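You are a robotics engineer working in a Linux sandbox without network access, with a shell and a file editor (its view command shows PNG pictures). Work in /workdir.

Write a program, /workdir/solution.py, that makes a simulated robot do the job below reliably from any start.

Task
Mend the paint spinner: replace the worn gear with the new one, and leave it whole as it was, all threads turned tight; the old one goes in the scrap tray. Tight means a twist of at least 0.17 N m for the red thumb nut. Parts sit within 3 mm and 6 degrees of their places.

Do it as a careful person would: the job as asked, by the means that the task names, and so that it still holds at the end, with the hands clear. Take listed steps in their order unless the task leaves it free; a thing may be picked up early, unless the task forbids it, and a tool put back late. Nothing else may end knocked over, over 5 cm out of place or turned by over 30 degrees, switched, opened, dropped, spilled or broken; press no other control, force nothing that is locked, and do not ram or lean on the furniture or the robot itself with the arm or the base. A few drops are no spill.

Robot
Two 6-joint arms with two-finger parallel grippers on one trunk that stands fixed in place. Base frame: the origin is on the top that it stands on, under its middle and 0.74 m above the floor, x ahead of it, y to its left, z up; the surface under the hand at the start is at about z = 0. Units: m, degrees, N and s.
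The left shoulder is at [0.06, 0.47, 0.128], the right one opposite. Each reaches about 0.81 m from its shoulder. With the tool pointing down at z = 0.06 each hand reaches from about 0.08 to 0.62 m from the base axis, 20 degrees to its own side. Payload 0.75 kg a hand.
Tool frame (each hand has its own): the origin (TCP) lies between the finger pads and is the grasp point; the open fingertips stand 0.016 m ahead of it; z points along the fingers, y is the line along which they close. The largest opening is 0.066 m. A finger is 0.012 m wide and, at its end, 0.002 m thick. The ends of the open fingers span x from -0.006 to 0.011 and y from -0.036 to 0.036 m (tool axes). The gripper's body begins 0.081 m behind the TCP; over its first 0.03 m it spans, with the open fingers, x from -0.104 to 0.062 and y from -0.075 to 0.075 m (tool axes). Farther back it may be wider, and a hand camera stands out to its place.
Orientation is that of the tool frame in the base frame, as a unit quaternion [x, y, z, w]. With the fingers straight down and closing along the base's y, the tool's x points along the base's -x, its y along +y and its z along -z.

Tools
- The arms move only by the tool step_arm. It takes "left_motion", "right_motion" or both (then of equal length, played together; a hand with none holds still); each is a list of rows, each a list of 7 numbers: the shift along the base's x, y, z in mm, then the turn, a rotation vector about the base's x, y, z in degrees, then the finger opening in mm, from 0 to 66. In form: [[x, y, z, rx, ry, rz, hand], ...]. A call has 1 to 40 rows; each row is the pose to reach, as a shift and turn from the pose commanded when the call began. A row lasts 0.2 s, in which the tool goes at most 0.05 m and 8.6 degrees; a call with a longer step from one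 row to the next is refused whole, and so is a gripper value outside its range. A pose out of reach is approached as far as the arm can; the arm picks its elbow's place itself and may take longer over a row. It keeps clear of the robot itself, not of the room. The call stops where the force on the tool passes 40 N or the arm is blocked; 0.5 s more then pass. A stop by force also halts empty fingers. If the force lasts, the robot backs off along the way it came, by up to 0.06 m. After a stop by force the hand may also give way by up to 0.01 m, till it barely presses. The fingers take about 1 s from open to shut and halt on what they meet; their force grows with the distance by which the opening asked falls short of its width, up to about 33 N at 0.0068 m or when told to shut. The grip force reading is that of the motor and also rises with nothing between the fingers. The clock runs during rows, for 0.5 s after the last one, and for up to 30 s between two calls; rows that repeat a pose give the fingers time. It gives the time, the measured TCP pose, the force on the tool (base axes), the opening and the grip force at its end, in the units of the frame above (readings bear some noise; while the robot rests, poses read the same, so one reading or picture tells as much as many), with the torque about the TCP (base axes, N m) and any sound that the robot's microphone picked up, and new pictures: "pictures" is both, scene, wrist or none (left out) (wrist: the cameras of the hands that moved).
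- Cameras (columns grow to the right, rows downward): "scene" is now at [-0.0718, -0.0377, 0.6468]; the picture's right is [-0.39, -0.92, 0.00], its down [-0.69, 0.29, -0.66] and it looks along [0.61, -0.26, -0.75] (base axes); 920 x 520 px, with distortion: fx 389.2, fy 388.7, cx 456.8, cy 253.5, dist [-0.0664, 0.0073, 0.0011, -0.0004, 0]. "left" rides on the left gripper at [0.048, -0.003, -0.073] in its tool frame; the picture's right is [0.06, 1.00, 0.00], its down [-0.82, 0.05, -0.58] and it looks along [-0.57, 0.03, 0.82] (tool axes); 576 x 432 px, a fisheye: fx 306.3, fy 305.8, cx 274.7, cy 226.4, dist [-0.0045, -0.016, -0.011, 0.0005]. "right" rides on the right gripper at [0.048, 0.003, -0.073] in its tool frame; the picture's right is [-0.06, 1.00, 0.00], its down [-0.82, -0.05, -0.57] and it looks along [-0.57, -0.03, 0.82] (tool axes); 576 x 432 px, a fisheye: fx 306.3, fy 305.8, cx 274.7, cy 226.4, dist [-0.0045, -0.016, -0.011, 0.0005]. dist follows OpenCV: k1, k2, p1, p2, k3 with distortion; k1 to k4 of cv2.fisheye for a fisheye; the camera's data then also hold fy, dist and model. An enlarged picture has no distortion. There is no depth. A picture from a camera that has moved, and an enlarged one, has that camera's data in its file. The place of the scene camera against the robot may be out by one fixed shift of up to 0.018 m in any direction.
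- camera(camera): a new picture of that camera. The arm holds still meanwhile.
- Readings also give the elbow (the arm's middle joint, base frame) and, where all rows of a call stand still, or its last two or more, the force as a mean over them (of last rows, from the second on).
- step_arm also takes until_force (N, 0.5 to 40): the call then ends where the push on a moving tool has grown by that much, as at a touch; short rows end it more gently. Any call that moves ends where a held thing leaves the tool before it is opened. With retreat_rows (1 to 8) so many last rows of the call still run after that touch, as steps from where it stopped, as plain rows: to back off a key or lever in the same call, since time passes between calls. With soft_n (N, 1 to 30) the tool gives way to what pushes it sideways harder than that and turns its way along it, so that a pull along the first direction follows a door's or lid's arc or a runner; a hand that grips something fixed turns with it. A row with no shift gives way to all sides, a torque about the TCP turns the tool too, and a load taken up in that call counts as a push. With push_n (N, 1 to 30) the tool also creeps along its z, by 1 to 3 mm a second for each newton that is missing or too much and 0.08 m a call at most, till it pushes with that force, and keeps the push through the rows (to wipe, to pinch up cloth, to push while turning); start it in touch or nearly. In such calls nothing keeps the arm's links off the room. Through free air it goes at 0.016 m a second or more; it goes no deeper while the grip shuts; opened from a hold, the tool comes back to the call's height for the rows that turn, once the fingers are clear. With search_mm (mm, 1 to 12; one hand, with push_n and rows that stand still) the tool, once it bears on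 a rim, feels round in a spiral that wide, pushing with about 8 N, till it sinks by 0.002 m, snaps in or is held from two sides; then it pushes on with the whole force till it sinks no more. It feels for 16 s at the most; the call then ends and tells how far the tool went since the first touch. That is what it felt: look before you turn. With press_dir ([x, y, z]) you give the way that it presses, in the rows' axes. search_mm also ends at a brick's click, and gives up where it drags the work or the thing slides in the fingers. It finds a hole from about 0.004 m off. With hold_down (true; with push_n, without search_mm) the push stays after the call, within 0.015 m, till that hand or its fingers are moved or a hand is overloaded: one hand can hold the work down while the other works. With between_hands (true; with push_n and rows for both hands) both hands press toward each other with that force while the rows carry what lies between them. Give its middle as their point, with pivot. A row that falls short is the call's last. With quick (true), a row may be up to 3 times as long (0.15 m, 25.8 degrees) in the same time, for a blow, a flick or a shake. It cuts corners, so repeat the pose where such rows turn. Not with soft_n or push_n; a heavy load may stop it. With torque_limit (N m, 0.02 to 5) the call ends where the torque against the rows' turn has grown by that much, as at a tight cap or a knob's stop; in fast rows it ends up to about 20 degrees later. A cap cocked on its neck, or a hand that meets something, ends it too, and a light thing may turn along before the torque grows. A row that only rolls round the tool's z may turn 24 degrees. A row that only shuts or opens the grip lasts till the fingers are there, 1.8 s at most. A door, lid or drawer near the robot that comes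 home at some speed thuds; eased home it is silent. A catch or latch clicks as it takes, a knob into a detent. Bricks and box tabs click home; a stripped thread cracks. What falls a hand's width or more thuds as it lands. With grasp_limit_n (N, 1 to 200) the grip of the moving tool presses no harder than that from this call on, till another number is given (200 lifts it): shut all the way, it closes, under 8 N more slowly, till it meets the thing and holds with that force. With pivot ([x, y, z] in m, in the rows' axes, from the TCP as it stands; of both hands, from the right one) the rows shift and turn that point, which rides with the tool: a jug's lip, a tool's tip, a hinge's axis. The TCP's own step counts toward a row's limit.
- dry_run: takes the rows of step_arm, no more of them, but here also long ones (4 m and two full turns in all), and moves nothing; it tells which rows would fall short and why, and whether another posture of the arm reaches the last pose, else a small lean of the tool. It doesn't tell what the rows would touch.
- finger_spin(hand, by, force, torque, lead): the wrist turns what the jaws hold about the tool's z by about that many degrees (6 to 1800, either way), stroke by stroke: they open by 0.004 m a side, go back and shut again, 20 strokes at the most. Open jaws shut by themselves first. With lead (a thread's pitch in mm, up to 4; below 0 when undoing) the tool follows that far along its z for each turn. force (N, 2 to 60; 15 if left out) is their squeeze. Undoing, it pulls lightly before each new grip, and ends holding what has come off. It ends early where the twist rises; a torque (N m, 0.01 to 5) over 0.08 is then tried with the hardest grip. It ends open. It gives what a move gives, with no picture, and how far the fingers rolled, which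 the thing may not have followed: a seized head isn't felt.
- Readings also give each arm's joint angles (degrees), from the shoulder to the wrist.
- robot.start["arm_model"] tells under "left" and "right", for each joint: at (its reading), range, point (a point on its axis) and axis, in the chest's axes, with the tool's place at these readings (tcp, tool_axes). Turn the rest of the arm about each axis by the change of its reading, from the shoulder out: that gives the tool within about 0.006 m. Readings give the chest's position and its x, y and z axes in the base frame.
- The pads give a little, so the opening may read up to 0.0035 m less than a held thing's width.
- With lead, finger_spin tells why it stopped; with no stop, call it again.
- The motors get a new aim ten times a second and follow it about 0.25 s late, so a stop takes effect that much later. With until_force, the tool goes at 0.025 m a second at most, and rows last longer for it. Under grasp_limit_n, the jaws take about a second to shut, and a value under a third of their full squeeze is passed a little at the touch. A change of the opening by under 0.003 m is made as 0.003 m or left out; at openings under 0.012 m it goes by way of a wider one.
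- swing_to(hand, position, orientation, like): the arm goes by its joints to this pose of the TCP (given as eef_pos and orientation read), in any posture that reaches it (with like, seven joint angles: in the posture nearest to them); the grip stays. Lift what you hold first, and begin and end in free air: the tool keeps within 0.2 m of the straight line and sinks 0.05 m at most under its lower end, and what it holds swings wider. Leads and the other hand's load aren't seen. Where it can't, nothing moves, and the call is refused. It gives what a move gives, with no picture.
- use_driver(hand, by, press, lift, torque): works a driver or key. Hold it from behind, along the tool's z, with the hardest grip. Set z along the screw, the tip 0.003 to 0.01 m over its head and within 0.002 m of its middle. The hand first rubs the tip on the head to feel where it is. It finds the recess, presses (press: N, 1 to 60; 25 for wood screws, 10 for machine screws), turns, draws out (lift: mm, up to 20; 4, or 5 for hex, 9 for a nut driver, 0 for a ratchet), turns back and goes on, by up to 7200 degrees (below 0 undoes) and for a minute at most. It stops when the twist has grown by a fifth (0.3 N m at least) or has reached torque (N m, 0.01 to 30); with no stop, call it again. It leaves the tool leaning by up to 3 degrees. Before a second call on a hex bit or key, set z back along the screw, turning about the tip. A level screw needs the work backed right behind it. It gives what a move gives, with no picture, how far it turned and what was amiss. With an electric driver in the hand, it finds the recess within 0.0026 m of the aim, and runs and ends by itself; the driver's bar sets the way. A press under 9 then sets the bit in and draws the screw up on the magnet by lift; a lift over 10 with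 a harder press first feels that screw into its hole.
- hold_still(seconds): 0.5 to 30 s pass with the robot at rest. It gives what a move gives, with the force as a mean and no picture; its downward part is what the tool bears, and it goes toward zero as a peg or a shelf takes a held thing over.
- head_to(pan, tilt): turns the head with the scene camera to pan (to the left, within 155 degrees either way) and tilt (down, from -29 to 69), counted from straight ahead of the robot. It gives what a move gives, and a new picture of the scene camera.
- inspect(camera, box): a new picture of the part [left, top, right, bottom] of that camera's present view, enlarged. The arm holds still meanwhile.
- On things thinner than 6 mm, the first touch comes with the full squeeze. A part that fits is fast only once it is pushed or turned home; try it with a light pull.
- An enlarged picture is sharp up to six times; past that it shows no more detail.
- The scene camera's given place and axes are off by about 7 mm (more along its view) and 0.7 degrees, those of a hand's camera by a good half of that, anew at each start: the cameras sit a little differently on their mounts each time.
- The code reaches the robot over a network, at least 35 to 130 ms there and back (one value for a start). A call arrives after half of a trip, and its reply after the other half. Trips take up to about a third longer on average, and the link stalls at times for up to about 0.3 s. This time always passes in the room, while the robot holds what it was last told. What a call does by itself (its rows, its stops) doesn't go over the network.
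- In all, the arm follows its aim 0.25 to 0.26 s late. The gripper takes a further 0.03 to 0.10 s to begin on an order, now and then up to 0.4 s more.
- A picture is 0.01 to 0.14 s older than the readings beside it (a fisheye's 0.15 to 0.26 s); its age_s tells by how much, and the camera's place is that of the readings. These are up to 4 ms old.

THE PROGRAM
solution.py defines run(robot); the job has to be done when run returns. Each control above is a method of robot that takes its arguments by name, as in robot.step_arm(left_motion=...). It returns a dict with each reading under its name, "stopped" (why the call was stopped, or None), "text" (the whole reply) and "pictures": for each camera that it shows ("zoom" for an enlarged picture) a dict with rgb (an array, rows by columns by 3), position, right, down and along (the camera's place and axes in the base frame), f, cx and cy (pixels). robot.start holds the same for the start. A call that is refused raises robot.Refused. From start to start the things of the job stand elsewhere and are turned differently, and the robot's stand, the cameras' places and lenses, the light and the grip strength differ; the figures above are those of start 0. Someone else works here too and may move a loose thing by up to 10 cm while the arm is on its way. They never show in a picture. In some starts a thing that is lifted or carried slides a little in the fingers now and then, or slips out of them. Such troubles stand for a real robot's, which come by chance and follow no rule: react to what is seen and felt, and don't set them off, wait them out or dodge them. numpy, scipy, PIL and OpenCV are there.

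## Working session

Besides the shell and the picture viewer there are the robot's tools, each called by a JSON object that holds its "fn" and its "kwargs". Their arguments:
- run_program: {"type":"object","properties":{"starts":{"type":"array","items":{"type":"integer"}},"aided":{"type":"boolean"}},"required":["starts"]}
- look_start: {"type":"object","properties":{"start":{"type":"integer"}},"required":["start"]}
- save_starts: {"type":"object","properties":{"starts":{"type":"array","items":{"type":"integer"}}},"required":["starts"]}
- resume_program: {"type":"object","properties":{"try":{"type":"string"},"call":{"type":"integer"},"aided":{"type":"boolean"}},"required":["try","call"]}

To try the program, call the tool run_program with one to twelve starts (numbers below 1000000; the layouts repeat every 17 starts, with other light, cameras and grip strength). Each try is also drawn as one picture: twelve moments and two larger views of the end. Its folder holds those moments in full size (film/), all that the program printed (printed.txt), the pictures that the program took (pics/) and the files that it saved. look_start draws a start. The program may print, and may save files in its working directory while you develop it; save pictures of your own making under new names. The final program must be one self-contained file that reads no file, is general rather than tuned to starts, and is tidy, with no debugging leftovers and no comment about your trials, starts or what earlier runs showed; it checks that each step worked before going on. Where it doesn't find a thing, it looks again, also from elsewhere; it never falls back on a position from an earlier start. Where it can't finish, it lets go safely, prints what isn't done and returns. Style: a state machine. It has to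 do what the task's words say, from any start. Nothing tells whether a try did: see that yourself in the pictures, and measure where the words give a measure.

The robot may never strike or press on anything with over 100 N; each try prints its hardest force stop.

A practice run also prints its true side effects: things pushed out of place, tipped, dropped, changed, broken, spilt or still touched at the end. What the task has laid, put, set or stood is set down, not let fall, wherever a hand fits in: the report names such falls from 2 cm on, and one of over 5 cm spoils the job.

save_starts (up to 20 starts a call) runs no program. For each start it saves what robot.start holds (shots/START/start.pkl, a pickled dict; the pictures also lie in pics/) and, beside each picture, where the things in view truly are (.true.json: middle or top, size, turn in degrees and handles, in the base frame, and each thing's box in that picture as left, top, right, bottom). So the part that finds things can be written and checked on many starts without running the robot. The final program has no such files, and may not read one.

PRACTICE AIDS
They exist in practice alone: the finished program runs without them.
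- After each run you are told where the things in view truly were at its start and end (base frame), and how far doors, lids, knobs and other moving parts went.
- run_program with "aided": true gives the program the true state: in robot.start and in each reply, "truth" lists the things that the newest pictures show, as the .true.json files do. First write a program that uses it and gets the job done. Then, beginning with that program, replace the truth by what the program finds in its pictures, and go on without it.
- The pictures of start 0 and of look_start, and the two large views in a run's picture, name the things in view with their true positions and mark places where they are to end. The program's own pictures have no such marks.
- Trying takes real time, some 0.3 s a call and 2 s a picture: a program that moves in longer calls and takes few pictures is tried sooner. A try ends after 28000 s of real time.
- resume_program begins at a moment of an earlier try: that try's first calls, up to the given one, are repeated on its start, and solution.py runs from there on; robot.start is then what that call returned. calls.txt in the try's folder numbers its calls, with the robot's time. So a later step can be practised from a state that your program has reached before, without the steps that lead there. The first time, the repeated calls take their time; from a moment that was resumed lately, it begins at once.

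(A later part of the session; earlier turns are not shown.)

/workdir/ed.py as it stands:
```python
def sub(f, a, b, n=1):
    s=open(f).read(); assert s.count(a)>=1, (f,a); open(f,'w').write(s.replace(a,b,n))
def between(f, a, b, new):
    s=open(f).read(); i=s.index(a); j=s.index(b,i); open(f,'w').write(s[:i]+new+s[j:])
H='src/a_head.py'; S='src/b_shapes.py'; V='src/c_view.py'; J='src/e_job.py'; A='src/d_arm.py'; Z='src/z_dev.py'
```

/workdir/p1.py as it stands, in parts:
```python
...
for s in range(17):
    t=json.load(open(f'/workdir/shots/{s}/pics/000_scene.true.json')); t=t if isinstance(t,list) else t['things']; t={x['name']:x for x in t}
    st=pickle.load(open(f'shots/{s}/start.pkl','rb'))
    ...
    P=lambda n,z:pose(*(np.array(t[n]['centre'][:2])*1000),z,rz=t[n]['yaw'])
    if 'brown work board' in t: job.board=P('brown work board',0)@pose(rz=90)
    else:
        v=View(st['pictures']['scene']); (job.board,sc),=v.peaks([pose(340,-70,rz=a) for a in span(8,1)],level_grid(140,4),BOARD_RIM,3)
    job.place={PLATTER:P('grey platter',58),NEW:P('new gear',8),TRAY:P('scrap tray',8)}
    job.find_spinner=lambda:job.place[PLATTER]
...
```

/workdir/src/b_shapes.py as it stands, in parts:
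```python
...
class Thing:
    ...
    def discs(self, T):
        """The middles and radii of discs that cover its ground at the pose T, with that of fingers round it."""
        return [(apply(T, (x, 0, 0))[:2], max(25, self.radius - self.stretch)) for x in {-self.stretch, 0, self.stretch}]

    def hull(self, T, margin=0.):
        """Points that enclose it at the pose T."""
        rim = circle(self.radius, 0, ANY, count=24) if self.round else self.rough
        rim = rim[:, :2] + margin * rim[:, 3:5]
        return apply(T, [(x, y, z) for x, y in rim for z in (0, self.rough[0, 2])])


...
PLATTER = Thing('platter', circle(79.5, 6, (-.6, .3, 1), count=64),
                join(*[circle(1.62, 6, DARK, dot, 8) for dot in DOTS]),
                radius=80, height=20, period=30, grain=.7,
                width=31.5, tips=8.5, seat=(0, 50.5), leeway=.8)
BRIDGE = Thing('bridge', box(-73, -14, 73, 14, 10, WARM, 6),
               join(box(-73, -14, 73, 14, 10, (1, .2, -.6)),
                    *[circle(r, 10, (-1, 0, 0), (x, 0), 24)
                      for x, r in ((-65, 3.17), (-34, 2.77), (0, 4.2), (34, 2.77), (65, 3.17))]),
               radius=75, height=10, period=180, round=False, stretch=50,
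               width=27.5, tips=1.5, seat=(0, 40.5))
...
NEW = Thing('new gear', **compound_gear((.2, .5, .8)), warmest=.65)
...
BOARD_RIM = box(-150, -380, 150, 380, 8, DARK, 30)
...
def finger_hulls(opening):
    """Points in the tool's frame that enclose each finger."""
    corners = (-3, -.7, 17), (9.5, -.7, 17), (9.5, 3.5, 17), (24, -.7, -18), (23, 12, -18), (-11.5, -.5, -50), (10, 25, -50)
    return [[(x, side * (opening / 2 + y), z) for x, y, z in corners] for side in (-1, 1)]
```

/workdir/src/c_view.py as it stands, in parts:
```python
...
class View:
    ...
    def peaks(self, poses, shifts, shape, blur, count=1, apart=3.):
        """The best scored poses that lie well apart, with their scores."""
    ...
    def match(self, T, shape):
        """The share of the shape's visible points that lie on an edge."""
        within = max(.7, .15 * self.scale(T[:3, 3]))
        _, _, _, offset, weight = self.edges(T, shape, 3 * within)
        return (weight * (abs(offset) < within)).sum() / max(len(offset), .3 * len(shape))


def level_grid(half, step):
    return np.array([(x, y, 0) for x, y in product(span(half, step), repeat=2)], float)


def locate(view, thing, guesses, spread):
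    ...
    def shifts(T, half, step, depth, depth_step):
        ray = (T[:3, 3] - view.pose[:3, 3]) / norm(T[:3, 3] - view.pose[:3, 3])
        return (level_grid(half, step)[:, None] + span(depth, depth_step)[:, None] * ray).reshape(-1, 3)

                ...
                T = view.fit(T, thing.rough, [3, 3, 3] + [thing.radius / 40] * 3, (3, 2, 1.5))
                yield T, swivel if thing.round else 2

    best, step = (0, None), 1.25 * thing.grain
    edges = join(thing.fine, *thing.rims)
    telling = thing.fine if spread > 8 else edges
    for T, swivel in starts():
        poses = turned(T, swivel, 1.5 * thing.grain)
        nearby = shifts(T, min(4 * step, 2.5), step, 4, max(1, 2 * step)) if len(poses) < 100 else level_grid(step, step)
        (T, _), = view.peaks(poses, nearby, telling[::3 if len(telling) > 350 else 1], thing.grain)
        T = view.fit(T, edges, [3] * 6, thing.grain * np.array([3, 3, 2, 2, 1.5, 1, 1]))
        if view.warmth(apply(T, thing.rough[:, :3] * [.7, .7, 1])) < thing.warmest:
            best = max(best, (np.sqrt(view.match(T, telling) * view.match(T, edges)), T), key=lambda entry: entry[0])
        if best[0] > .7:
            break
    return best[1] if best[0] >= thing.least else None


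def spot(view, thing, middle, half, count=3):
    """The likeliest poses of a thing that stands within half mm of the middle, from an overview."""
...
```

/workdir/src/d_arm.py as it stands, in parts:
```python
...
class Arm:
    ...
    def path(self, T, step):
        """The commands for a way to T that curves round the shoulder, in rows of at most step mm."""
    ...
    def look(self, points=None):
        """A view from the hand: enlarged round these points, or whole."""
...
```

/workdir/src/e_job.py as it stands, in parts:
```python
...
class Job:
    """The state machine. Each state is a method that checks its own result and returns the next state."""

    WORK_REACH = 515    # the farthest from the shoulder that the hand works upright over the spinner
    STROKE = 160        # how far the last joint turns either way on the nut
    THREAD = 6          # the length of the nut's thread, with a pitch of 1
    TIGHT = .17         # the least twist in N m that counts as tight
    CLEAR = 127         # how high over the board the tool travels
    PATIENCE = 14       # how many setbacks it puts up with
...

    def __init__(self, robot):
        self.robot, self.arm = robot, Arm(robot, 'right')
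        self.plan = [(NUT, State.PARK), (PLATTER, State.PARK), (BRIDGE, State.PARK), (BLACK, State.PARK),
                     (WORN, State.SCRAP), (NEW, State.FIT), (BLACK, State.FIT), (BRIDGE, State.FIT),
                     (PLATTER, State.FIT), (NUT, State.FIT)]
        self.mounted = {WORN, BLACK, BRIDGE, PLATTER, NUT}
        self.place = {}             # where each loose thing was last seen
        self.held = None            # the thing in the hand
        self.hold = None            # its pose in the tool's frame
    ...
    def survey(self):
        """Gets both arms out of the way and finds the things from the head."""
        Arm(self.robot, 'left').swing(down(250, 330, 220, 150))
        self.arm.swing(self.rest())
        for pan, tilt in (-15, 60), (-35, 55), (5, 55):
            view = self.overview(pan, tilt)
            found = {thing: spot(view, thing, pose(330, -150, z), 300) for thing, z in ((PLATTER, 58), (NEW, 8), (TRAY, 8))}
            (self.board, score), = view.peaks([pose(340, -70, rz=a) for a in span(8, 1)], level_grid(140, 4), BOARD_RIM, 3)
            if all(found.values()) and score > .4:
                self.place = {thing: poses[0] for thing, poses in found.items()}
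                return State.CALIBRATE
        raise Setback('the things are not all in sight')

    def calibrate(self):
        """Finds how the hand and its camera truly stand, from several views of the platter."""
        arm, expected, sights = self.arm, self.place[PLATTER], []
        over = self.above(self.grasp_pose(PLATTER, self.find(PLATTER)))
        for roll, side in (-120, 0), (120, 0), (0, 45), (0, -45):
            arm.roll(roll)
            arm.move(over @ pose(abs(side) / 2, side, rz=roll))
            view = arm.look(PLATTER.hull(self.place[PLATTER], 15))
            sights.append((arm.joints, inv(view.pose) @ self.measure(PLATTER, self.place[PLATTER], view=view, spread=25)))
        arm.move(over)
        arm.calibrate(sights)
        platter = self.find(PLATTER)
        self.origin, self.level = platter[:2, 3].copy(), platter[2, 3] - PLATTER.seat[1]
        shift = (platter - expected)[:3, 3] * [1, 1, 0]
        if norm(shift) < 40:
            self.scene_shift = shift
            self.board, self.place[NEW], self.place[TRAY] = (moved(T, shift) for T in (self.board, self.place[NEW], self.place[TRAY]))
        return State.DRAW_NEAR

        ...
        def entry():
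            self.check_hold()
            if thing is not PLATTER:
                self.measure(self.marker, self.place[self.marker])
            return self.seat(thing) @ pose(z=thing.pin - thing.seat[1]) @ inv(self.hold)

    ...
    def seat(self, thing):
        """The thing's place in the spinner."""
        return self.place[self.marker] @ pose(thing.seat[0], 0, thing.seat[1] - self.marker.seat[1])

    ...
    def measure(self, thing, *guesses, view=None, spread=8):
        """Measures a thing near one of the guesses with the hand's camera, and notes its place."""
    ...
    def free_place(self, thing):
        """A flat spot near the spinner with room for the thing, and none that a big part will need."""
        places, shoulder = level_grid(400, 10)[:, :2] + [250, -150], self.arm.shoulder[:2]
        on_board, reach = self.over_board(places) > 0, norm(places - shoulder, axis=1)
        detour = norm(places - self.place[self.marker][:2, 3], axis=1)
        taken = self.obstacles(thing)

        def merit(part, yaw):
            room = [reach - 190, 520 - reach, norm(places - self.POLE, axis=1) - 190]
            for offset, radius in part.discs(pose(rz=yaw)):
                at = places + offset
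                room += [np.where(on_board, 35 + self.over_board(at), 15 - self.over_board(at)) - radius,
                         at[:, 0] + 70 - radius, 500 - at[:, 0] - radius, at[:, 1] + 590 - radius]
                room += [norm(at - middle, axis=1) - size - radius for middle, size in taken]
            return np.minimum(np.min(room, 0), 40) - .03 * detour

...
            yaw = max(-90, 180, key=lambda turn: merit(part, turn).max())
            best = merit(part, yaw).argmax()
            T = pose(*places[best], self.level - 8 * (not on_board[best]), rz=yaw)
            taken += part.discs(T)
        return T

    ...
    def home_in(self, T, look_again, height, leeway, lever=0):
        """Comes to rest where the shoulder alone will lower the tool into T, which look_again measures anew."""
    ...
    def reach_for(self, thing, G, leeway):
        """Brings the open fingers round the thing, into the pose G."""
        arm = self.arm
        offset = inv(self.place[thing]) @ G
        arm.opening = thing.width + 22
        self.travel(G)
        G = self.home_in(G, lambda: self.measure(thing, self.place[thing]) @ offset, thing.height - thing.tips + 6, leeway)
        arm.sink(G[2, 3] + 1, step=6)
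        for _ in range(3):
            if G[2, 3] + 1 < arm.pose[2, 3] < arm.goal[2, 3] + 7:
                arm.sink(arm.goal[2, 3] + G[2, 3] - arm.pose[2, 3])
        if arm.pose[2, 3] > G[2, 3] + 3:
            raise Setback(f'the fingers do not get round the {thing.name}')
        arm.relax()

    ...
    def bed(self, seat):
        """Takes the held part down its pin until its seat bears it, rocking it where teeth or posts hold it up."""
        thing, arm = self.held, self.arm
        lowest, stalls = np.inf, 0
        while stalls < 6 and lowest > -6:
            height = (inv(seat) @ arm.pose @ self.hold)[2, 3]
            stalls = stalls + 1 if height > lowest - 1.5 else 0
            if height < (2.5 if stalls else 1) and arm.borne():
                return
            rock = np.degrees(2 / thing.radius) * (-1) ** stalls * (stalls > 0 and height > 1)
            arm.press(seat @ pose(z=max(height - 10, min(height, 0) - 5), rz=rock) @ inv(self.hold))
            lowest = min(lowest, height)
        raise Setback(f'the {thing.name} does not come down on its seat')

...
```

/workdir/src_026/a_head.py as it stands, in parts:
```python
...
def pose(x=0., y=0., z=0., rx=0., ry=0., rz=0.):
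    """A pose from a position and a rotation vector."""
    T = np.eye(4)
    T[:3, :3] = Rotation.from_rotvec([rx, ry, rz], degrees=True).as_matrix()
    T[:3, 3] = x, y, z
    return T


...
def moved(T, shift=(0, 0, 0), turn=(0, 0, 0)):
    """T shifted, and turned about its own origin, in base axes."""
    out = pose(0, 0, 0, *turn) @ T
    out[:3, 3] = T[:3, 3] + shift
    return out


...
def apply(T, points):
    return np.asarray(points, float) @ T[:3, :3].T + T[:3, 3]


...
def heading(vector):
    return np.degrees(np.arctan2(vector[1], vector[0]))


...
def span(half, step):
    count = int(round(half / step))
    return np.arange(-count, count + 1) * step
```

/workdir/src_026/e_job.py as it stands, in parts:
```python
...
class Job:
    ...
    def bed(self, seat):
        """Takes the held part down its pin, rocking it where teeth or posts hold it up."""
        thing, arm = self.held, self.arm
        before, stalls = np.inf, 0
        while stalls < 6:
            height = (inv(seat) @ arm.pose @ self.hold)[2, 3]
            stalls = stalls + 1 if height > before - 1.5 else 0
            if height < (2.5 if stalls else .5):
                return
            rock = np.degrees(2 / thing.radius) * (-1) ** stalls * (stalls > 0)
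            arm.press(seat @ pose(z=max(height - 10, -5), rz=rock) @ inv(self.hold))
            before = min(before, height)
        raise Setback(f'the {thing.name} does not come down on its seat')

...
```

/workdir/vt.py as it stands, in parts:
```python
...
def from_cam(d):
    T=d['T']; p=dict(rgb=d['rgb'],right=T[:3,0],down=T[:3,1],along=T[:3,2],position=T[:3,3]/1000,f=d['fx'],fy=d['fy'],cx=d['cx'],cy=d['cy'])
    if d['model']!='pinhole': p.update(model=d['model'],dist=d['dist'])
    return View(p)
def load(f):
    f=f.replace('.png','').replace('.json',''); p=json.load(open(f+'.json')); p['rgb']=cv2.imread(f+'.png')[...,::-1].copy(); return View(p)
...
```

```bash
cd /workdir; cat > e1.py <<'E'
from ed import *
sub(J,"        while stalls < 6 and lowest > -6:\n","        while stalls < 6:\n")
sub(J,"""                return
            rock =""","""                return
            if height < -4:
                break
            rock =""")
sub(J,"""            found = {thing: spot(view, thing, pose(330, -150, z), 300) for thing, z in ((PLATTER, 58), (NEW, 8), (TRAY, 8))}
            (self.board, score), = view.peaks([pose(340, -70, rz=a) for a in span(8, 1)], level_grid(140, 4), BOARD_RIM, 3)
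""","""            heights = {PLATTER: self.level + PLATTER.seat[1], NEW: self.level, TRAY: self.level}
            found = {thing: spot(view, thing, pose(*self.FIELD, z), 300) for thing, z in heights.items()}
            turns = [pose(*self.FIELD, rz=a) for a in span(8, 1)]
            (self.board, score), = view.peaks(turns, level_grid(200, 4), BOARD_RIM, 3)
""")
sub(J,"""    POLE = (-60, 0)     # the robot's own neck
""","""    POLE = (-60, 0)     # the robot's own neck
    FIELD = (330, -130)  # the middle of the part of the table that it searches
""")
sub(J,"""            view = arm.look(PLATTER.hull(self.place[PLATTER], 15))
            sights.append((arm.joints, inv(view.pose) @ self.measure(PLATTER, self.place[PLATTER], view=view, spread=25)))
""","""            view = arm.look(PLATTER.hull(self.place[PLATTER], 15))
            platter = self.measure(PLATTER, self.place[PLATTER], view=view, spread=25)
            sights.append((arm.joints, inv(view.pose) @ platter))
""")
sub(J,"""            self.scene_shift = shift
            self.board, self.place[NEW], self.place[TRAY] = (moved(T, shift) for T in (self.board, self.place[NEW], self.place[TRAY]))
""","""            self.scene_shift, self.board = shift, moved(self.board, shift)
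            self.place.update({thing: moved(self.place[thing], shift) for thing in (NEW, TRAY)})
""")
sub(J,"""        G = self.home_in(G, lambda: self.measure(thing, self.place[thing]) @ offset, thing.height - thing.tips + 6, leeway)
""","""        hover = thing.height - thing.tips + 6
        G = self.home_in(G, lambda: self.measure(thing, self.place[thing]) @ offset, hover, leeway)
""")
sub(J,"""        for part in [big for big in (PLATTER, BRIDGE) if big in self.mounted and big.radius > thing.radius] + [thing]:
""","""        bigger = [part for part in (PLATTER, BRIDGE) if part in self.mounted and part.radius > thing.radius]
        for part in bigger + [thing]:
""")
sub(S,"""        return [(apply(T, (x, 0, 0))[:2], max(25, self.radius - self.stretch)) for x in {-self.stretch, 0, self.stretch}]
""","""        size = max(25, self.radius - self.stretch)
        return [(apply(T, (x, 0, 0))[:2], size) for x in {-self.stretch, 0, self.stretch}]
""")
sub(S,"""    corners = (-3, -.7, 17), (9.5, -.7, 17), (9.5, 3.5, 17), (24, -.7, -18), (23, 12, -18), (-11.5, -.5, -50), (10, 25, -50)
""","""    corners = [(-3, -.7, 17), (9.5, -.7, 17), (9.5, 3.5, 17), (24, -.7, -18), (23, 12, -18),
               (-11.5, -.5, -50), (10, 25, -50)]
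""")
sub(V,"""        nearby = shifts(T, min(4 * step, 2.5), step, 4, max(1, 2 * step)) if len(poses) < 100 else level_grid(step, step)
""","""        few = len(poses) < 100
        nearby = shifts(T, min(4 * step, 2.5), step, 4, max(1, 2 * step)) if few else level_grid(step, step)
""")
sub(V,"""            best = max(best, (np.sqrt(view.match(T, telling) * view.match(T, edges)), T), key=lambda entry: entry[0])
""","""            score = np.sqrt(view.match(T, telling) * view.match(T, edges))
            best = (score, T) if score > best[0] else best
""")
sub(A,"""        \"\"\"Fits the wrist's offsets and the camera's mount to sights of one level thing: (joints, pose in the camera).\"\"\"""","""        \"\"\"Fits the wrist's offsets and the camera's mount to sights of a level thing: (joints, pose as seen).\"\"\"""")
E
PYTHONPATH=. python3 e1.py; awk 'length>120{print FILENAME": "FNR": "length}' src/[a-e]*.py; ls *.py; ls shots | wc -l; ls shots/31; ls runs/024_start4/pics | head
```

```text
a2.py
bt.py
cam.py
dev2.py
dev3.py
dev4.py
devlib.py
e1.py
e10.py
e11.py
e12.py
e13.py
e14.py
e2.py
e3.py
e4.py
e5.py
e6.py
e7.py
e8.py
e9.py
ed.py
f1.py
f2.py
f3.py
g1.py
g10.py
g11.py
g12.py
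g13.py
g14.py
g2.py
g3.py
g4.py
g5.py
g6.py
g7.py
g8.py
g9.py
kin.py
layouts.py
p1.py
park.py
plot.py
rl.py
s1.py
s2.py
sc.py
sk.py
solution.py
tools_sheet.py
vis0.py
vt.py
57
pics
start.pkl
000_left.json
000_left.png
000_right.json
000_right.png
000_scene.json
000_scene.png
003_scene.json
003_scene.png
006_zoom.json
006_zoom.png
```

```bash
cd /workdir; cat > sv.py <<'E'
from vt import *
import glob
for f in sorted(glob.glob('runs/02[14]*/pics/003_scene.png')):
    v=load(f); out=[]; t=time.time()
    for th,z in ((PLATTER,58.5),(NEW,8),(TRAY,8)):
        a=spot(v,th,pose(330,-150,int(z)),300); b=spot(v,th,pose(330,-130,z),300)
        out.append('%s %s %.1f n%d'%(th.name[:4],b[0][:2,3],norm((a[0]-b[0])[:2,3]),len(b)))
    (A,s),=v.peaks([pose(340,-70,rz=a) for a in span(8,1)],level_grid(140,4),BOARD_RIM,3)
    (B,u),=v.peaks([pose(330,-130,rz=a) for a in span(8,1)],level_grid(200,4),BOARD_RIM,3)
    print(f[5:17],*out,'board',B[:2,3],'%.0f %.1f %.2f %.2f'%(heading(B[:3,0]),norm((A-B)[:2,3]),s,u),'%.1fs'%(time.time()-t))
E
python3 sv.py
```

```text
021_start18/ plat [407.5 -32.5] 0.0 n1 new  [ 395. -235.] 0.0 n3 scra [ 366. -326.] 0.0 n1 board [350. -50.] 0 2.0 0.66 0.66 8.3s
021_start19/ plat [320. -45.] 0.0 n1 new  [475.  -67.5] 0.0 n3 scra [ 290. -306.] 0.0 n1 board [350. -50.] 0 28.1 0.60 0.60 8.2s
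021_start20/ plat [400.  -5.] 0.0 n1 new  [ 407.5 -142.5] 0.0 n3 scra [ 374. -254.] 0.0 n1 board [342.  14.] 2 2.0 0.81 0.81 8.4s
021_start21/ plat [337.5 -37.5] 0.0 n1 new  [ 382.5 -202.5] 0.0 n3 scra [ 342. -390.] 0.0 n1 board [ 334. -118.] -1 2.0 0.85 0.84 8.4s
021_start23/ plat [287.5 -12.5] 0.0 n1 new  [ 430.  -187.5] 0.0 n3 scra [ 366. -310.] 0.0 n1 board [342. -34.] 1 2.0 0.81 0.82 9.1s
021_start24/ plat [355.    7.5] 0.0 n1 new  [ 397.5 -135. ] 0.0 n3 scra [ 266. -210.] 0.0 n1 board [330. -78.] -1 4.5 0.74 0.75 9.3s
021_start25/ plat [307.5 -47.5] 2.5 n1 new  [435. -20.] 0.0 n3 scra [ 330. -286.] 0.0 n1 board [346. -62.] 1 2.0 0.84 0.84 9.3s
021_start26/ plat [385.   22.5] 0.0 n1 new  [ 362.5 -142.5] 0.0 n3 scra [ 250. -242.] 0.0 n1 board [338. -50.] -4 2.0 0.78 0.79 8.5s
021_start27/ plat [260. -90.] 0.0 n1 new  [ 417.5 -217.5] 0.0 n3 scra [ 346. -398.] 0.0 n1 board [ 314. -126.] 3 2.0 0.86 0.87 9.2s
021_start28/ plat [360.    2.5] 0.0 n1 new  [ 332.5 -142.5] 0.0 n3 scra [ 294. -282.] 0.0 n1 board [346. -38.] -1 4.5 0.79 0.78 8.9s
021_start29/ plat [295.  -42.5] 0.0 n1 new  [ 335.  -267.5] 0.0 n3 scra [ 338. -374.] 0.0 n1 board [ 318. -102.] 1 2.0 0.83 0.84 9.4s
021_start30/ plat [387.5 -37.5] 0.0 n1 new  [ 392.5 -240. ] 0.0 n3 scra [ 362. -358.] 0.0 n1 board [350. -86.] -1 2.0 0.81 0.82 9.1s
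024_start13/ plat [382.5 -35. ] 0.0 n1 new  [ 387.5 -240. ] 0.0 n3 scra [ 362. -362.] 0.0 n1 board [346. -90.] 0 4.5 0.74 0.75 9.2s
024_start32/ plat [322.5 -10. ] 0.0 n1 new  [ 442.5 -177.5] 0.0 n3 scra [ 366. -362.] 0.0 n1 board [350. -70.] 0 2.0 0.68 0.66 9.7s
024_start4/p plat [325. -30.] 2.5 n1 new  [ 372.5 -197.5] 0.0 n3 scra [ 330. -382.] 0.0 n1 board [ 322. -110.] -2 2.0 0.83 0.85 9.6s
024_start41/ plat [355.   27.5] 2.5 n1 new  [ 397.5 -117.5] 0.0 n3 scra [ 266. -190.] 0.0 n1 board [330. -58.] -1 2.0 0.82 0.81 10.2s
024_start43/ plat [390.   37.5] 0.0 n1 new  [ 365. -130.] 0.0 n3 scra [ 258. -226.] 0.0 n1 board [342. -34.] -4 2.0 0.81 0.80 9.9s
024_start48/ plat [357.5 -20. ] 0.0 n1 new  [ 350.  -182.5] 0.0 n3 scra [ 302. -314.] 0.0 n1 board [314. -78.] 3 2.0 0.80 0.79 9.3s
024_start51/ plat [307.5 -87.5] 0.0 n1 new  [ 452.5 -147.5] 0.0 n3 scra [ 310. -306.] 0.0 n1 board [ 358. -158.] 0 2.0 0.71 0.73 9.2s
024_start58/ plat [367.5  55. ] 0.0 n1 new  [410. -90.] 0.0 n3 scra [ 274. -166.] 0.0 n1 board [342. -30.] -2 2.0 0.71 0.73 9.5s
024_start63/ plat [290.   -7.5] 0.0 n1 new  [ 327.5 -230. ] 0.0 n3 scra [ 334. -338.] 0.0 n1 board [314. -62.] 1 2.0 0.80 0.80 9.4s
024_start65/ plat [370. -40.] 0.0 n1 new  [ 360.  -207.5] 0.0 n3 scra [ 310. -342.] 0.0 n1 board [ 326. -110.] 2 2.0 0.57 0.60 9.2s
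024_start67/ plat [385.   17.5] 2.5 n1 new  [ 337.5 -150. ] 0.0 n3 scra [ 354. -262.] 0.0 n1 board [346. -26.] -1 2.0 0.81 0.82 8.9s
024_start69/ plat [407.5 -35. ] 2.5 n1 new  [ 395. -235.] 0.0 n3 scra [ 366. -330.] 0.0 n1 board [350. -38.] -1 2.0 0.63 0.63 8.7s
```

```bash
cd /workdir; cat > sv.py <<'E'
from vt import *
import glob,os,re
for f in sorted(glob.glob('runs/02[14]*/pics/003_scene.png')):
    s=re.search(r'start(\d+)',f)[1]; tf=f'shots/{s}/pics/000_scene.true.json'
    if not os.path.exists(tf): print(s,'no truth'); continue
    tr=json.load(open(tf)); tr=tr if isinstance(tr,list) else tr.get('things',tr)
    tr={t['name']:t for t in tr}
    key=[k for k in tr['brown work board'] if k in('middle','top','position')][0]
    P=lambda n: np.array(tr[n].get('middle') or tr[n].get('top'))[:2]*1000
    v=load(f); p=spot(v,PLATTER,pose(330,-130,58.5),300)[0]; shift=P('grey platter')-p[:2,3]
    (B,u),=v.peaks([pose(330,-130,rz=a) for a in span(8,1)],level_grid(200,4),BOARD_RIM,3)
    print(s,'err',B[:2,3]+shift-P('brown work board'),'shift',shift,'yaw',heading(B[:3,0]).round(),{k:x for k,x in tr['brown work board'].items() if k in('size','turn')},'%.2f'%u)
E
python3 sv.py
```

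```text
18 no truth
19 no truth
20 no truth
21 no truth
23 no truth
24 no truthTraceback (most recent call last):
  File "/workdir/sv.py", line 8, in <module>
    key=[k for k in tr['brown work board'] if k in('middle','top','position')][0]
        ~~~~~~~~~~~~~~~~~~~~~~~~~~~~~~~~~~~~~~~~~~~~~~~~~~~~~~~~~~~~~~~~~~~~~~^^^
IndexError: list index out of range
```

View /workdir/runs/021_start19/pics/003_scene.png

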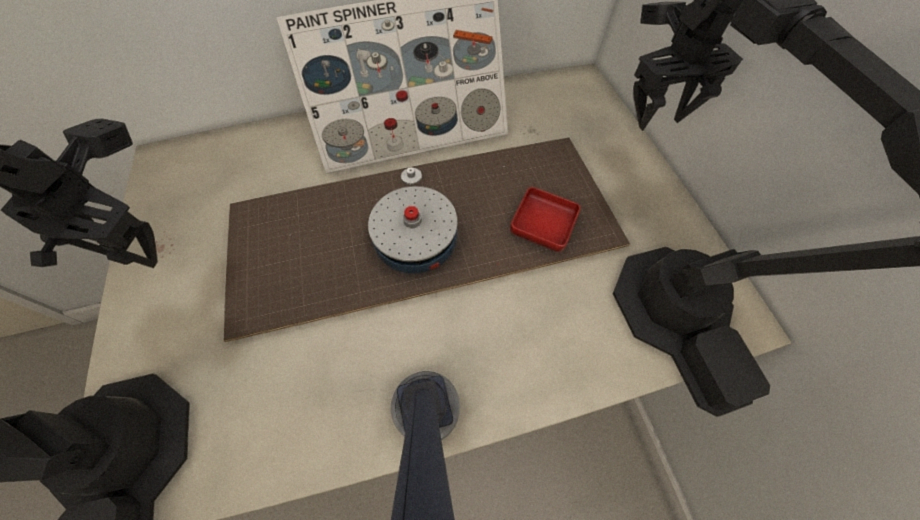

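```bash
cd /workdir && ls && wc -l src/* && cat sv.py && python3 -c "
import json
d=json.load(open('shots/31/pics/000_scene.true.json'))
print(type(d))
print(json.dumps(d,indent=0)[:3000])
"
```

```text
a2.py
baseT.pkl
bt.py
build.sh
cam.py
dev.json
dev2.py
dev3.py
dev4.py
devlib.py
e1.py
e10.py
e11.py
e12.py
e13.py
e14.py
e2.py
e3.py
e4.py
e5.py
e6.py
e7.py
e8.py
e9.py
ed.py
f1.py
f2.py
f3.py
g1.py
g10.py
g11.py
g12.py
g13.py
g14.py
g2.py
g3.py
g4.py
g5.py
g6.py
g7.py
g8.py
g9.py
kin.py
layouts.py
p1.py
park.png
park.py
pics
plot.py
rl.py
runs
s1.py
s2.py
sc.py
shots
sk.py
solution.py
src
src_018
src_019
src_021
src_024
src_026
start0
sv.py
tools_sheet.py
view
vis0.py
vt.py
   84 src/a_head.py
  125 src/b_shapes.py
  181 src/c_view.py
  239 src/d_arm.py
  564 src/e_job.py
   91 src/z_dev.py
 1284 total
from vt import *
import glob,os,re
for f in sorted(glob.glob('runs/02[14]*/pics/003_scene.png')):
    s=re.search(r'start(\d+)',f)[1]; tf=f'shots/{s}/pics/000_scene.true.json'
    if not os.path.exists(tf): print(s,'no truth'); continue
    tr=json.load(open(tf)); tr=tr if isinstance(tr,list) else tr.get('things',tr)
    tr={t['name']:t for t in tr}
    key=[k for k in tr['brown work board'] if k in('middle','top','position')][0]
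    P=lambda n: np.array(tr[n].get('middle') or tr[n].get('top'))[:2]*1000
    v=load(f); p=spot(v,PLATTER,pose(330,-130,58.5),300)[0]; shift=P('grey platter')-p[:2,3]
    (B,u),=v.peaks([pose(330,-130,rz=a) for a in span(8,1)],level_grid(200,4),BOARD_RIM,3)
    print(s,'err',B[:2,3]+shift-P('brown work board'),'shift',shift,'yaw',heading(B[:3,0]).round(),{k:x for k,x in tr['brown work board'].items() if k in('size','turn')},'%.2f'%u)
<class 'dict'>
{
"time_s": 0.0,
"things": [
{
"name": "paint spinner base",
"centre": [
0.363,
-0.027,
0.049
],
"size": [
0.16,
0.16,
0.081
],
"yaw": -69.0,
"tilt": 0,
"foot_top_z": [
0.008,
0.089
],
"box": [
279,
242,
381,
316
]
},
{
"name": "new gear",
"centre": [
0.356,
-0.191,
0.019
],
"size": [
0.042,
0.042,
0.021
],
"yaw": 104.0,
"tilt": 0,
"foot_top_z": [
0.008,
0.029
],
"box": [
413,
227,
440,
250
]
},
{
"name": "grey platter",
"centre": [
0.363,
-0.027,
0.068
],
"size": [
0.16,
0.16,
0.02
],
"yaw": -69.0,
"tilt": 0,
"foot_top_z": [
0.058,
0.078
],
"box": [
270,
212,
377,
301
]
},
{
"name": "red thumb nut",
"centre": [
0.363,
-0.027,
0.085
],
"size": [
0.025,
0.025,
0.014
],
"yaw": -69.0,
"tilt": 0,
"foot_top_z": [
0.078,
0.092
],
"box": [
309,
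235,
328,
253
]
},
{
"name": "spinner scrap",
"top": [
0.313,
-0.327,
0.012
],
"size": [
0.104,
0.104
],
"yaw": 4.0
},
{
"name": "scrap tray",
"centre": [
0.313,
-0.327,
0.021
],
"size": [
0.11,
0.11,
0.026
],
"yaw": 4.0,
"tilt": 0,
"foot_top_z": [
0.008,
0.034
],
"box": [
469,
188,
556,
262
]
},
{
"name": "brown work board",
"centre": [
0.322,
-0.083,
0.004
],
"size": [
0.76,
0.3,
0.008
],
"yaw": -87.0,
"tilt": 0,
"foot_top_z": [
0.0,
0.008
],
"box": [
117,
145,
620,
500
]
},
{
"name": "leaflet",
"centre": [
0.617,
-0.043,
0.133
],
"size": [
0.42,
0.193,
0.265
],
"yaw": -93.0,
"tilt": 0,
"foot_top_z": [
0.0,
0.265
],
"box": [
138,
-3,
422,
243
]
}
]
}
```

```bash
cd /workdir && cat src/a_head* src/b_shapes* src/c_view*
```

```text
"""Mends the paint spinner: strips it, scraps the worn gear, fits the new one and builds it up again.

Lengths are in mm and angles in degrees. Poses are 4 x 4 matrices in the frame of the arm's readings.
"""
from contextlib import suppress
from dataclasses import dataclass
from enum import Enum, auto
from itertools import product

import cv2
import numpy as np
from numpy.linalg import inv, norm
from scipy.optimize import least_squares
from scipy.spatial.transform import Rotation


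# ---------------------------------------------------------------------------------------- poses

UP = np.array([0., 0., 1.])


def pose(x=0., y=0., z=0., rx=0., ry=0., rz=0.):
    """A pose from a position and a rotation vector."""
    T = np.eye(4)
    T[:3, :3] = Rotation.from_rotvec([rx, ry, rz], degrees=True).as_matrix()
    T[:3, 3] = x, y, z
    return T


def down(x, y, z, yaw):
    """The tool pointing down, with its x axis (the camera's side) along the azimuth yaw."""
    return pose(x, y, z, rz=yaw) @ pose(rx=180)


def gap(A, B):
    """The shift and the turn, in base axes, that lead from pose B to pose A."""
    turn = Rotation.from_matrix(A[:3, :3] @ B[:3, :3].T).as_rotvec(degrees=True)
    return np.r_[A[:3, 3] - B[:3, 3], turn]


def moved(T, shift=(0, 0, 0), turn=(0, 0, 0)):
    """T shifted, and turned about its own origin, in base axes."""
    out = pose(0, 0, 0, *turn) @ T
    out[:3, 3] = T[:3, 3] + shift
    return out


def raised(T, by):
    return moved(T, (0, 0, by))


def apply(T, points):
    return np.asarray(points, float) @ T[:3, :3].T + T[:3, 3]


def frame(axes, origin):
    """A pose from three rounded axes and an origin in metres."""
    u, _, v = np.linalg.svd(np.array(axes, float).T)
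    T = np.eye(4)
    T[:3, :3], T[:3, 3] = u @ v, np.array(origin) * 1000
    return T


def heading(vector):
    return np.degrees(np.arctan2(vector[1], vector[0]))


def facing(T, yaw):
    """T turned about its own z, which points up, until its x has this heading."""
    return T @ pose(rz=yaw - heading(T[:3, 0]))


def angle(a, b):
    return np.degrees(np.arctan2(norm(np.cross(a, b)), a @ b))


def wrap(value, period=360):
    return (value + period / 2) % period - period / 2


def span(half, step):
    count = int(round(half / step))
    return np.arange(-count, count + 1) * step


# --------------------------------------------------------------------------------------- shapes
# A shape is a table of edge points: place, outward normal, wall (the point shows only where its
# wall faces the camera) and tone (how the colour inside differs from the colour outside).

ANY, LIGHT, DARK = (0, 0, 0), (.5, .5, .5), (-.5, -.5, -.5)
COOL, WARM, RED = (-1, 0, 1), (1, 0, -1), (1, -1, 0)


def circle(radius, z, tone, centre=(0, 0), count=None, wall=0):
    count = count or int(np.clip(radius * 6, 16, 160))
    a = np.arange(count) * 2 * np.pi / count
    normal = np.stack([np.cos(a), np.sin(a), 0 * a], 1)
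    return np.c_[normal * radius + [*centre, z], normal, np.full(count, wall), np.tile(tone, (count, 1))]


def polygon(corners, z, tone, step=2.):
    corners, rows = np.array(corners, float), []
    for a, b in zip(corners, np.roll(corners, -1, 0)):
        along, count = (b - a) / norm(b - a), max(1, round(norm(b - a) / step))
        rows += [[*(a + (b - a) * (k + .5) / count), z, along[1], -along[0], 0, 0, *tone] for k in range(count)]
    return np.array(rows)


def box(x0, y0, x1, y1, z, tone, step=2.):
    return polygon([(x0, y0), (x1, y0), (x1, y1), (x0, y1)], z, tone, step)


def teeth(count, tip, root, tip_width, root_width, z, tone):
    profile = (root, -root_width), (tip, -tip_width), (tip, tip_width), (root, root_width)
    polar = [(r, 2 * np.pi * k / count + w / 2 / r) for k in range(count) for r, w in profile]
    return polygon([(r * np.cos(a), r * np.sin(a)) for r, a in polar], z, tone, 9)


def join(*shapes):
    return np.vstack(shapes)


def battery_band(x, y, green_side):
    a = np.radians(span(40, 8))
    return np.c_[0 * a + x, y + 7 * np.sin(a), 24.3 + 7 * np.cos(a),
                 np.tile([-green_side, 0, 0, 0, -1, 1, 0], (len(a), 1))]


def compound_gear(tone):
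    return dict(rough=join(circle(21, 5.2, tone, count=40), circle(2.7, 21, DARK)),
                fine=join(teeth(42, 22, 20, .94, 2.1, 5.2, tone), circle(2.72, 21, DARK, count=40)),
                radius=22, height=21, period=360 / 42, grain=.25,
                width=14, tips=8, seat=(34, 17.3), pin=45.5, leeway=.6)


@dataclass(eq=False)
class Thing:
    """Something on the table. Its frame stands at the middle of its underside."""
    name: str
    rough: np.ndarray       # smooth outline, for finding it
    fine: np.ndarray        # all its edges, for measuring it
    radius: float
    height: float
    rims: tuple = ()        # further edges, which help to measure it but not to tell its turn
    period: float = 360     # the turn after which it looks the same
    grain: float = .6       # the blur at which its fine edges still show
    round: bool = True      # whether the rough outline is the same at every turn
    stretch: float = 0      # half the length of its straight middle, if it is oblong
    least: float = .42      # the share of its edges that must be seen
    warmest: float = 9      # how much redder than blue its face may look
    width: float = 0        # the opening that holds it
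    tips: float = 0         # the height of the fingertips when they hold it
    aside: float = 2.5      # its place along the tool's x when it is held
    seat: tuple = (0, 0)    # x and z of its place in the spinner's base
    pin: float = 82.1       # the height of the pin's tip that it goes over
    leeway: float = 1.      # how well it has to be centred over that tip

    def discs(self, T):
        """The middles and radii of discs that cover its ground at the pose T, with that of fingers round it."""
        size = max(25, self.radius - self.stretch)
        return [(apply(T, (x, 0, 0))[:2], size) for x in {-self.stretch, 0, self.stretch}]

    def hull(self, T, margin=0.):
        """Points that enclose it at the pose T."""
        rim = circle(self.radius, 0, ANY, count=24) if self.round else self.rough
        rim = rim[:, :2] + margin * rim[:, 3:5]
        return apply(T, [(x, y, z) for x, y in rim for z in (0, self.rough[0, 2])])


BASE = Thing('spinner', join(circle(79.85, 32.1, COOL, count=48), circle(77, 32.1, DARK, count=48)),
             join(box(-30.2, -66.1, 30.2, -37, 20.9, ANY), battery_band(9.8, -44.5, -1), battery_band(-9.8, -59, 1)),
             radius=80, height=85,
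             rims=(circle(79.85, 32.1, COOL), circle(77, 32.1, DARK), circle(77, 15.5, LIGHT, wall=-1),
                   *[join(circle(5.5, 40.5, ANY, (x, 0), 24), circle(1.55, 49.8, LIGHT, (x, 0))) for x in (-65, 65)]))
NUT = Thing('red nut', join(circle(12.2, 14, RED, count=32), circle(3.2, 14, DARK)),
            join(teeth(36, 12.5, 11.83, .61, 1.4, 14, RED), circle(3.23, 14, DARK, count=40)),
            radius=13, height=14, period=10, grain=.2, width=24, tips=3, aside=0, seat=(0, 70.5), leeway=.5)
DOTS = [(r * np.cos(2 * np.pi * k / count), r * np.sin(2 * np.pi * k / count))
        for r, count in ((40, 12), (56, 12), (70, 24)) for k in range(count)]
PLATTER = Thing('platter', circle(79.5, 6, (-.6, .3, 1), count=64),
                join(*[circle(1.62, 6, DARK, dot, 8) for dot in DOTS]),
                radius=80, height=20, period=30, grain=.7,
                width=31.5, tips=8.5, seat=(0, 50.5), leeway=.8)
BRIDGE = Thing('bridge', box(-73, -14, 73, 14, 10, WARM, 6),
               join(box(-73, -14, 73, 14, 10, (1, .2, -.6)),
                    *[circle(r, 10, (-1, 0, 0), (x, 0), 24)
                      for x, r in ((-65, 3.17), (-34, 2.77), (0, 4.2), (34, 2.77), (65, 3.17))]),
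               radius=75, height=10, period=180, round=False, stretch=50,
               width=27.5, tips=1.5, seat=(0, 40.5))
BLACK = Thing('black gear', circle(26, 4.9, DARK, count=48),
              join(teeth(52, 27, 25.2, .97, 2.06, 4.9, ANY), circle(4.2, 15, ANY, count=40)),
              radius=27, height=15, period=360 / 52, grain=.25, width=18.5, tips=6.5, seat=(0, 24.2))
WORN = Thing('worn gear', **compound_gear((.6, .8, -.6)))
NEW = Thing('new gear', **compound_gear((.2, .5, .8)), warmest=.65)
TRAY_RIM = box(-54, -54, 54, 54, 26, RED, 8)
TRAY = Thing('scrap tray', TRAY_RIM, TRAY_RIM, radius=72, height=26, period=90, grain=1.5, round=False, least=.55)
BOARD_RIM = box(-150, -380, 150, 380, 8, DARK, 30)

# The outline of the wide open fingertips as the hand's camera sees it, in the tool's frame.
FINGER_TIP = polygon([(-10.5, 37.1), (-1.5, 33), (8.8, 33.1), (4.6, 47)], 16, DARK, 1.)[:35]
FINGER_TIPS = join(FINGER_TIP, FINGER_TIP * [1, -1, 1, 1, -1, 1, 1, 1, 1, 1])


def finger_hulls(opening):
    """Points in the tool's frame that enclose each finger."""
    corners = [(-3, -.7, 17), (9.5, -.7, 17), (9.5, 3.5, 17), (24, -.7, -18), (23, 12, -18),
               (-11.5, -.5, -50), (10, 25, -50)]
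    return [[(x, side * (opening / 2 + y), z) for x, y, z in corners] for side in (-1, 1)]


# --------------------------------------------------------------------------------------- vision

class View:
    """A picture with its camera, in which shapes are sought and fitted by their edges."""

    def __init__(self, picture):
        self.rgb = picture['rgb']
        self.pose = frame([picture[k] for k in ('right', 'down', 'along')], picture['position'])
        self.focal = np.array([picture['f'], picture.get('fy', picture['f'])])
        self.centre = np.array([picture['cx'], picture['cy']])
        self.model, self.dist = picture.get('model'), picture.get('dist')
        self.size = np.array(self.rgb.shape[1::-1])
        self.log = np.log(self.rgb.astype(np.float32) + 25)
        self.hidden = np.zeros(self.rgb.shape[:2], np.uint8)

    def project(self, points):
        p = apply(inv(self.pose), points)
        xy = p[..., :2] / np.maximum(p[..., 2:], 1)
        if self.dist is not None:
            r = np.hypot(xy[..., :1], xy[..., 1:]) + 1e-9
            if self.model == 'fisheye':
                t = np.arctan(r)
                xy = xy * t / r * np.polyval([*self.dist[::-1], 1], t * t)
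            else:
                xy = xy * np.polyval([self.dist[1], self.dist[0], 1], r * r)
        return xy * self.focal + self.centre

    def scale(self, point):
        """Pixels for each mm at this point."""
        return self.focal[0] / norm(point - self.pose[:3, 3])

    def hide(self, points):
        """Leaves out what lies behind the hull of these points."""
        hull = cv2.convexHull(np.clip(self.project(points), -2e4, 2e4).astype(np.int32))
        cv2.fillConvexPoly(self.hidden, hull, 1)

    def shows(self, uv):
        inside = ((uv > 3) & (uv < self.size - 4)).all(-1)
        col, row = np.moveaxis(np.clip(np.rint(uv), 0, self.size - 1).astype(int), -1, 0)
        return inside & (self.hidden[row, col] == 0), row, col

    def warmth(self, points):
        """How much redder than blue the picture is at these points."""
        seen, row, col = self.shows(self.project(points))
        return np.median(self.log[row, col][seen] @ WARM) if seen.any() else 0

    def trace(self, T, shape):
        """A shape's points in space and in the picture, their normals there, and which face the camera."""
        points, outward = apply(T, shape[:, :3]), shape[:, 3:6] @ T[:3, :3].T
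        uv = self.project(points)
        along = self.project(points + .05 * np.cross(T[:3, 2], outward)) - uv
        normal = along[:, ::-1] * [1, -1] / (norm(along, axis=1)[:, None] + 1e-12)
        normal *= np.sign(((self.project(points + .05 * outward) - uv) * normal).sum(1))[:, None]
        sight = self.pose[:3, 3] - points
        facing = shape[:, 6] * (outward * sight).sum(1) >= .15 * norm(sight, axis=1) * abs(shape[:, 6])
        return points, uv, normal, facing

    @staticmethod
    def response(change, tone):
        """How strongly a change of colour across an edge agrees with the edge's tone."""
        return np.where(tone.any(-1), (change * tone).sum(-1), .5 * norm(change, axis=-1))

    def seek(self, poses, shifts, shape, blur, contrast=.1):
        """Scores the shape at every pose under every shift; blur is in mm. Gives a table of poses by shifts."""
        sigma = max(.8, blur * self.scale(poses[0][:3, 3]))
        smooth = cv2.GaussianBlur(self.log, (0, 0), sigma) * (-2.5 * sigma)
        d_row, d_col = np.gradient(smooth, axis=(0, 1))
        table = np.zeros((len(poses), len(shifts)))
        for i, T in enumerate(poses):
            points, _, normal, facing = self.trace(T, shape)
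            points, normal, tone = points[facing], normal[facing].astype(np.float32), shape[facing, 7:]
            for k in range(0, len(shifts), 2000):
                seen, row, col = self.shows(self.project(points + shifts[k:k + 2000, None]))
                value = self.response(d_col[row, col] * normal[:, :1] + d_row[row, col] * normal[:, 1:], tone)
                votes = (seen * value / (abs(value) + contrast)).sum(1)
                table[i, k:k + 2000] = votes / np.maximum(seen.sum(1), .4 * len(points))
        return table

    def peaks(self, poses, shifts, shape, blur, count=1, apart=3.):
        """The best scored poses that lie well apart, with their scores."""
        table = self.seek(poses, shifts, shape, blur)
        scores, out = table.max(0), []
        for _ in range(count):
            k = scores.argmax()
            out.append((moved(poses[table[:, k].argmax()], shifts[k]), scores[k]))
            scores[norm((shifts - shifts[k])[:, :2], axis=1) < apart] = -1
        return out

    def edges(self, T, shape, reach):
        """Looks for each point's edge within reach pixels. Gives the points, edges, normals, offsets and weights."""
        _, uv, normal, facing = self.trace(T, shape)
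        keep = facing & self.shows(uv)[0]
        shape, uv, normal = shape[keep], uv[keep], normal[keep]
        if not keep.any():
            return shape[:, :3], uv, normal, np.zeros(0), np.zeros(0)
        steps = span(reach + 1, .5)
        grid = (uv[:, None] + normal[:, None] * steps[:, None]).astype(np.float32)
        profile = cv2.remap(cv2.GaussianBlur(self.log, (0, 0), .8), grid[..., 0], grid[..., 1], cv2.INTER_CUBIC,
                            borderMode=cv2.BORDER_REPLICATE)
        value = self.response(profile[:, :-2] - profile[:, 2:], shape[:, None, 7:])
        before, here, after = value[:, :-2], value[:, 1:-1], value[:, 2:]
        merit = (here > before) * (here >= after) * here * np.exp(-(steps[2:-2] / reach) ** 2)
        at = np.arange(len(uv)), merit.argmax(1)
        found, peak = merit[at] > 0, here[at]
        bend = np.minimum(before[at] - 2 * peak + after[at], -1e-9)
        offset = found * (steps[2:-2][at[1]] + .25 * (before[at] - after[at]) / bend)
        return shape[:, :3], uv + normal * offset[:, None], normal, offset, found * peak ** 2 / (peak ** 2 + .02 ** 2)

    def fit(self, T, shape, doubt, reaches=(1., .7, .5, .4, .3)):
        """Refines the pose T, which may be off by doubt (three shifts, three turns); reaches are in mm."""
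        twist, pixels = np.zeros(6), self.scale(T[:3, 3])
        for reach in np.maximum(np.array(reaches) * pixels, 1.5):
            points, uv, normal, _, weight = self.edges(T @ pose(*twist), shape, reach)

            def misses(v):
                return ((self.project(apply(T @ pose(*v), points)) - uv) * normal).sum(1)

            for _ in range(4):
                miss = misses(twist)
                slopes = np.stack([(misses(twist + .01 * e) - miss) / .01 for e in np.eye(6)], 1)
                weighted = slopes.T * weight / (1 + (4 * miss / reach) ** 2)
                twist -= np.linalg.solve(weighted @ slopes + np.diag(np.power(doubt, -2.)),
                                         weighted @ miss + twist / np.square(doubt))
        return T @ pose(*twist)

    def match(self, T, shape):
        """The share of the shape's visible points that lie on an edge."""
        within = max(.7, .15 * self.scale(T[:3, 3]))
        _, _, _, offset, weight = self.edges(T, shape, 3 * within)
        return (weight * (abs(offset) < within)).sum() / max(len(offset), .3 * len(shape))


def level_grid(half, step):
    return np.array([(x, y, 0) for x, y in product(span(half, step), repeat=2)], float)


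def locate(view, thing, guesses, spread):
    """Measures a thing that lies within spread mm of one of the guesses. None if it isn't there."""
    def shifts(T, half, step, depth, depth_step):
        ray = (T[:3, 3] - view.pose[:3, 3]) / norm(T[:3, 3] - view.pose[:3, 3])
        return (level_grid(half, step)[:, None] + span(depth, depth_step)[:, None] * ray).reshape(-1, 3)

    def turned(T, half, arc):
        return [T @ pose(rz=a) for a in span(min(half, thing.period / 2), np.degrees(arc / thing.radius))]

    def starts():
        """Ever bolder first guesses, each with how far its turn may be off."""
        yield guesses[0], 5
        for (half, swivel), guess in product([(8, 15), (spread, 180)][:1 + (spread > 8)], guesses):
            poses = [guess] if thing.round else turned(guess, swivel, 4)
            places = shifts(guess, half, 1.5 if thing.round else 2.5, .7 * half, 5)
            for T, _ in view.peaks(poses, places, thing.rough, 1.5, 3):
                T = view.fit(T, thing.rough, [3, 3, 3] + [thing.radius / 40] * 3, (3, 2, 1.5))
                yield T, swivel if thing.round else 2

    best, step = (0, None), 1.25 * thing.grain
    edges = join(thing.fine, *thing.rims)
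    telling = thing.fine if spread > 8 else edges
    for T, swivel in starts():
        poses = turned(T, swivel, 1.5 * thing.grain)
        few = len(poses) < 100
        nearby = shifts(T, min(4 * step, 2.5), step, 4, max(1, 2 * step)) if few else level_grid(step, step)
        (T, _), = view.peaks(poses, nearby, telling[::3 if len(telling) > 350 else 1], thing.grain)
        T = view.fit(T, edges, [3] * 6, thing.grain * np.array([3, 3, 2, 2, 1.5, 1, 1]))
        if view.warmth(apply(T, thing.rough[:, :3] * [.7, .7, 1])) < thing.warmest:
            score = np.sqrt(view.match(T, telling) * view.match(T, edges))
            best = (score, T) if score > best[0] else best
        if best[0] > .7:
            break
    return best[1] if best[0] >= thing.least else None


def spot(view, thing, middle, half, count=3):
    """The likeliest poses of a thing that stands within half mm of the middle, from an overview."""
    turns = [0] if thing.round else span(thing.period / 2, np.degrees(6 / thing.radius))
    step = 2.5 if thing.round else 4
    outline = thing.rough[norm(thing.rough[:, :2], axis=1) > 5]
    found = view.peaks([middle @ pose(rz=a) for a in turns], level_grid(half, step), outline[::1 + len(outline) // 40],
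                       min(step, thing.radius / 8 + .3), count, apart=thing.radius)
    return [T for T, score in found if score > .4]
```

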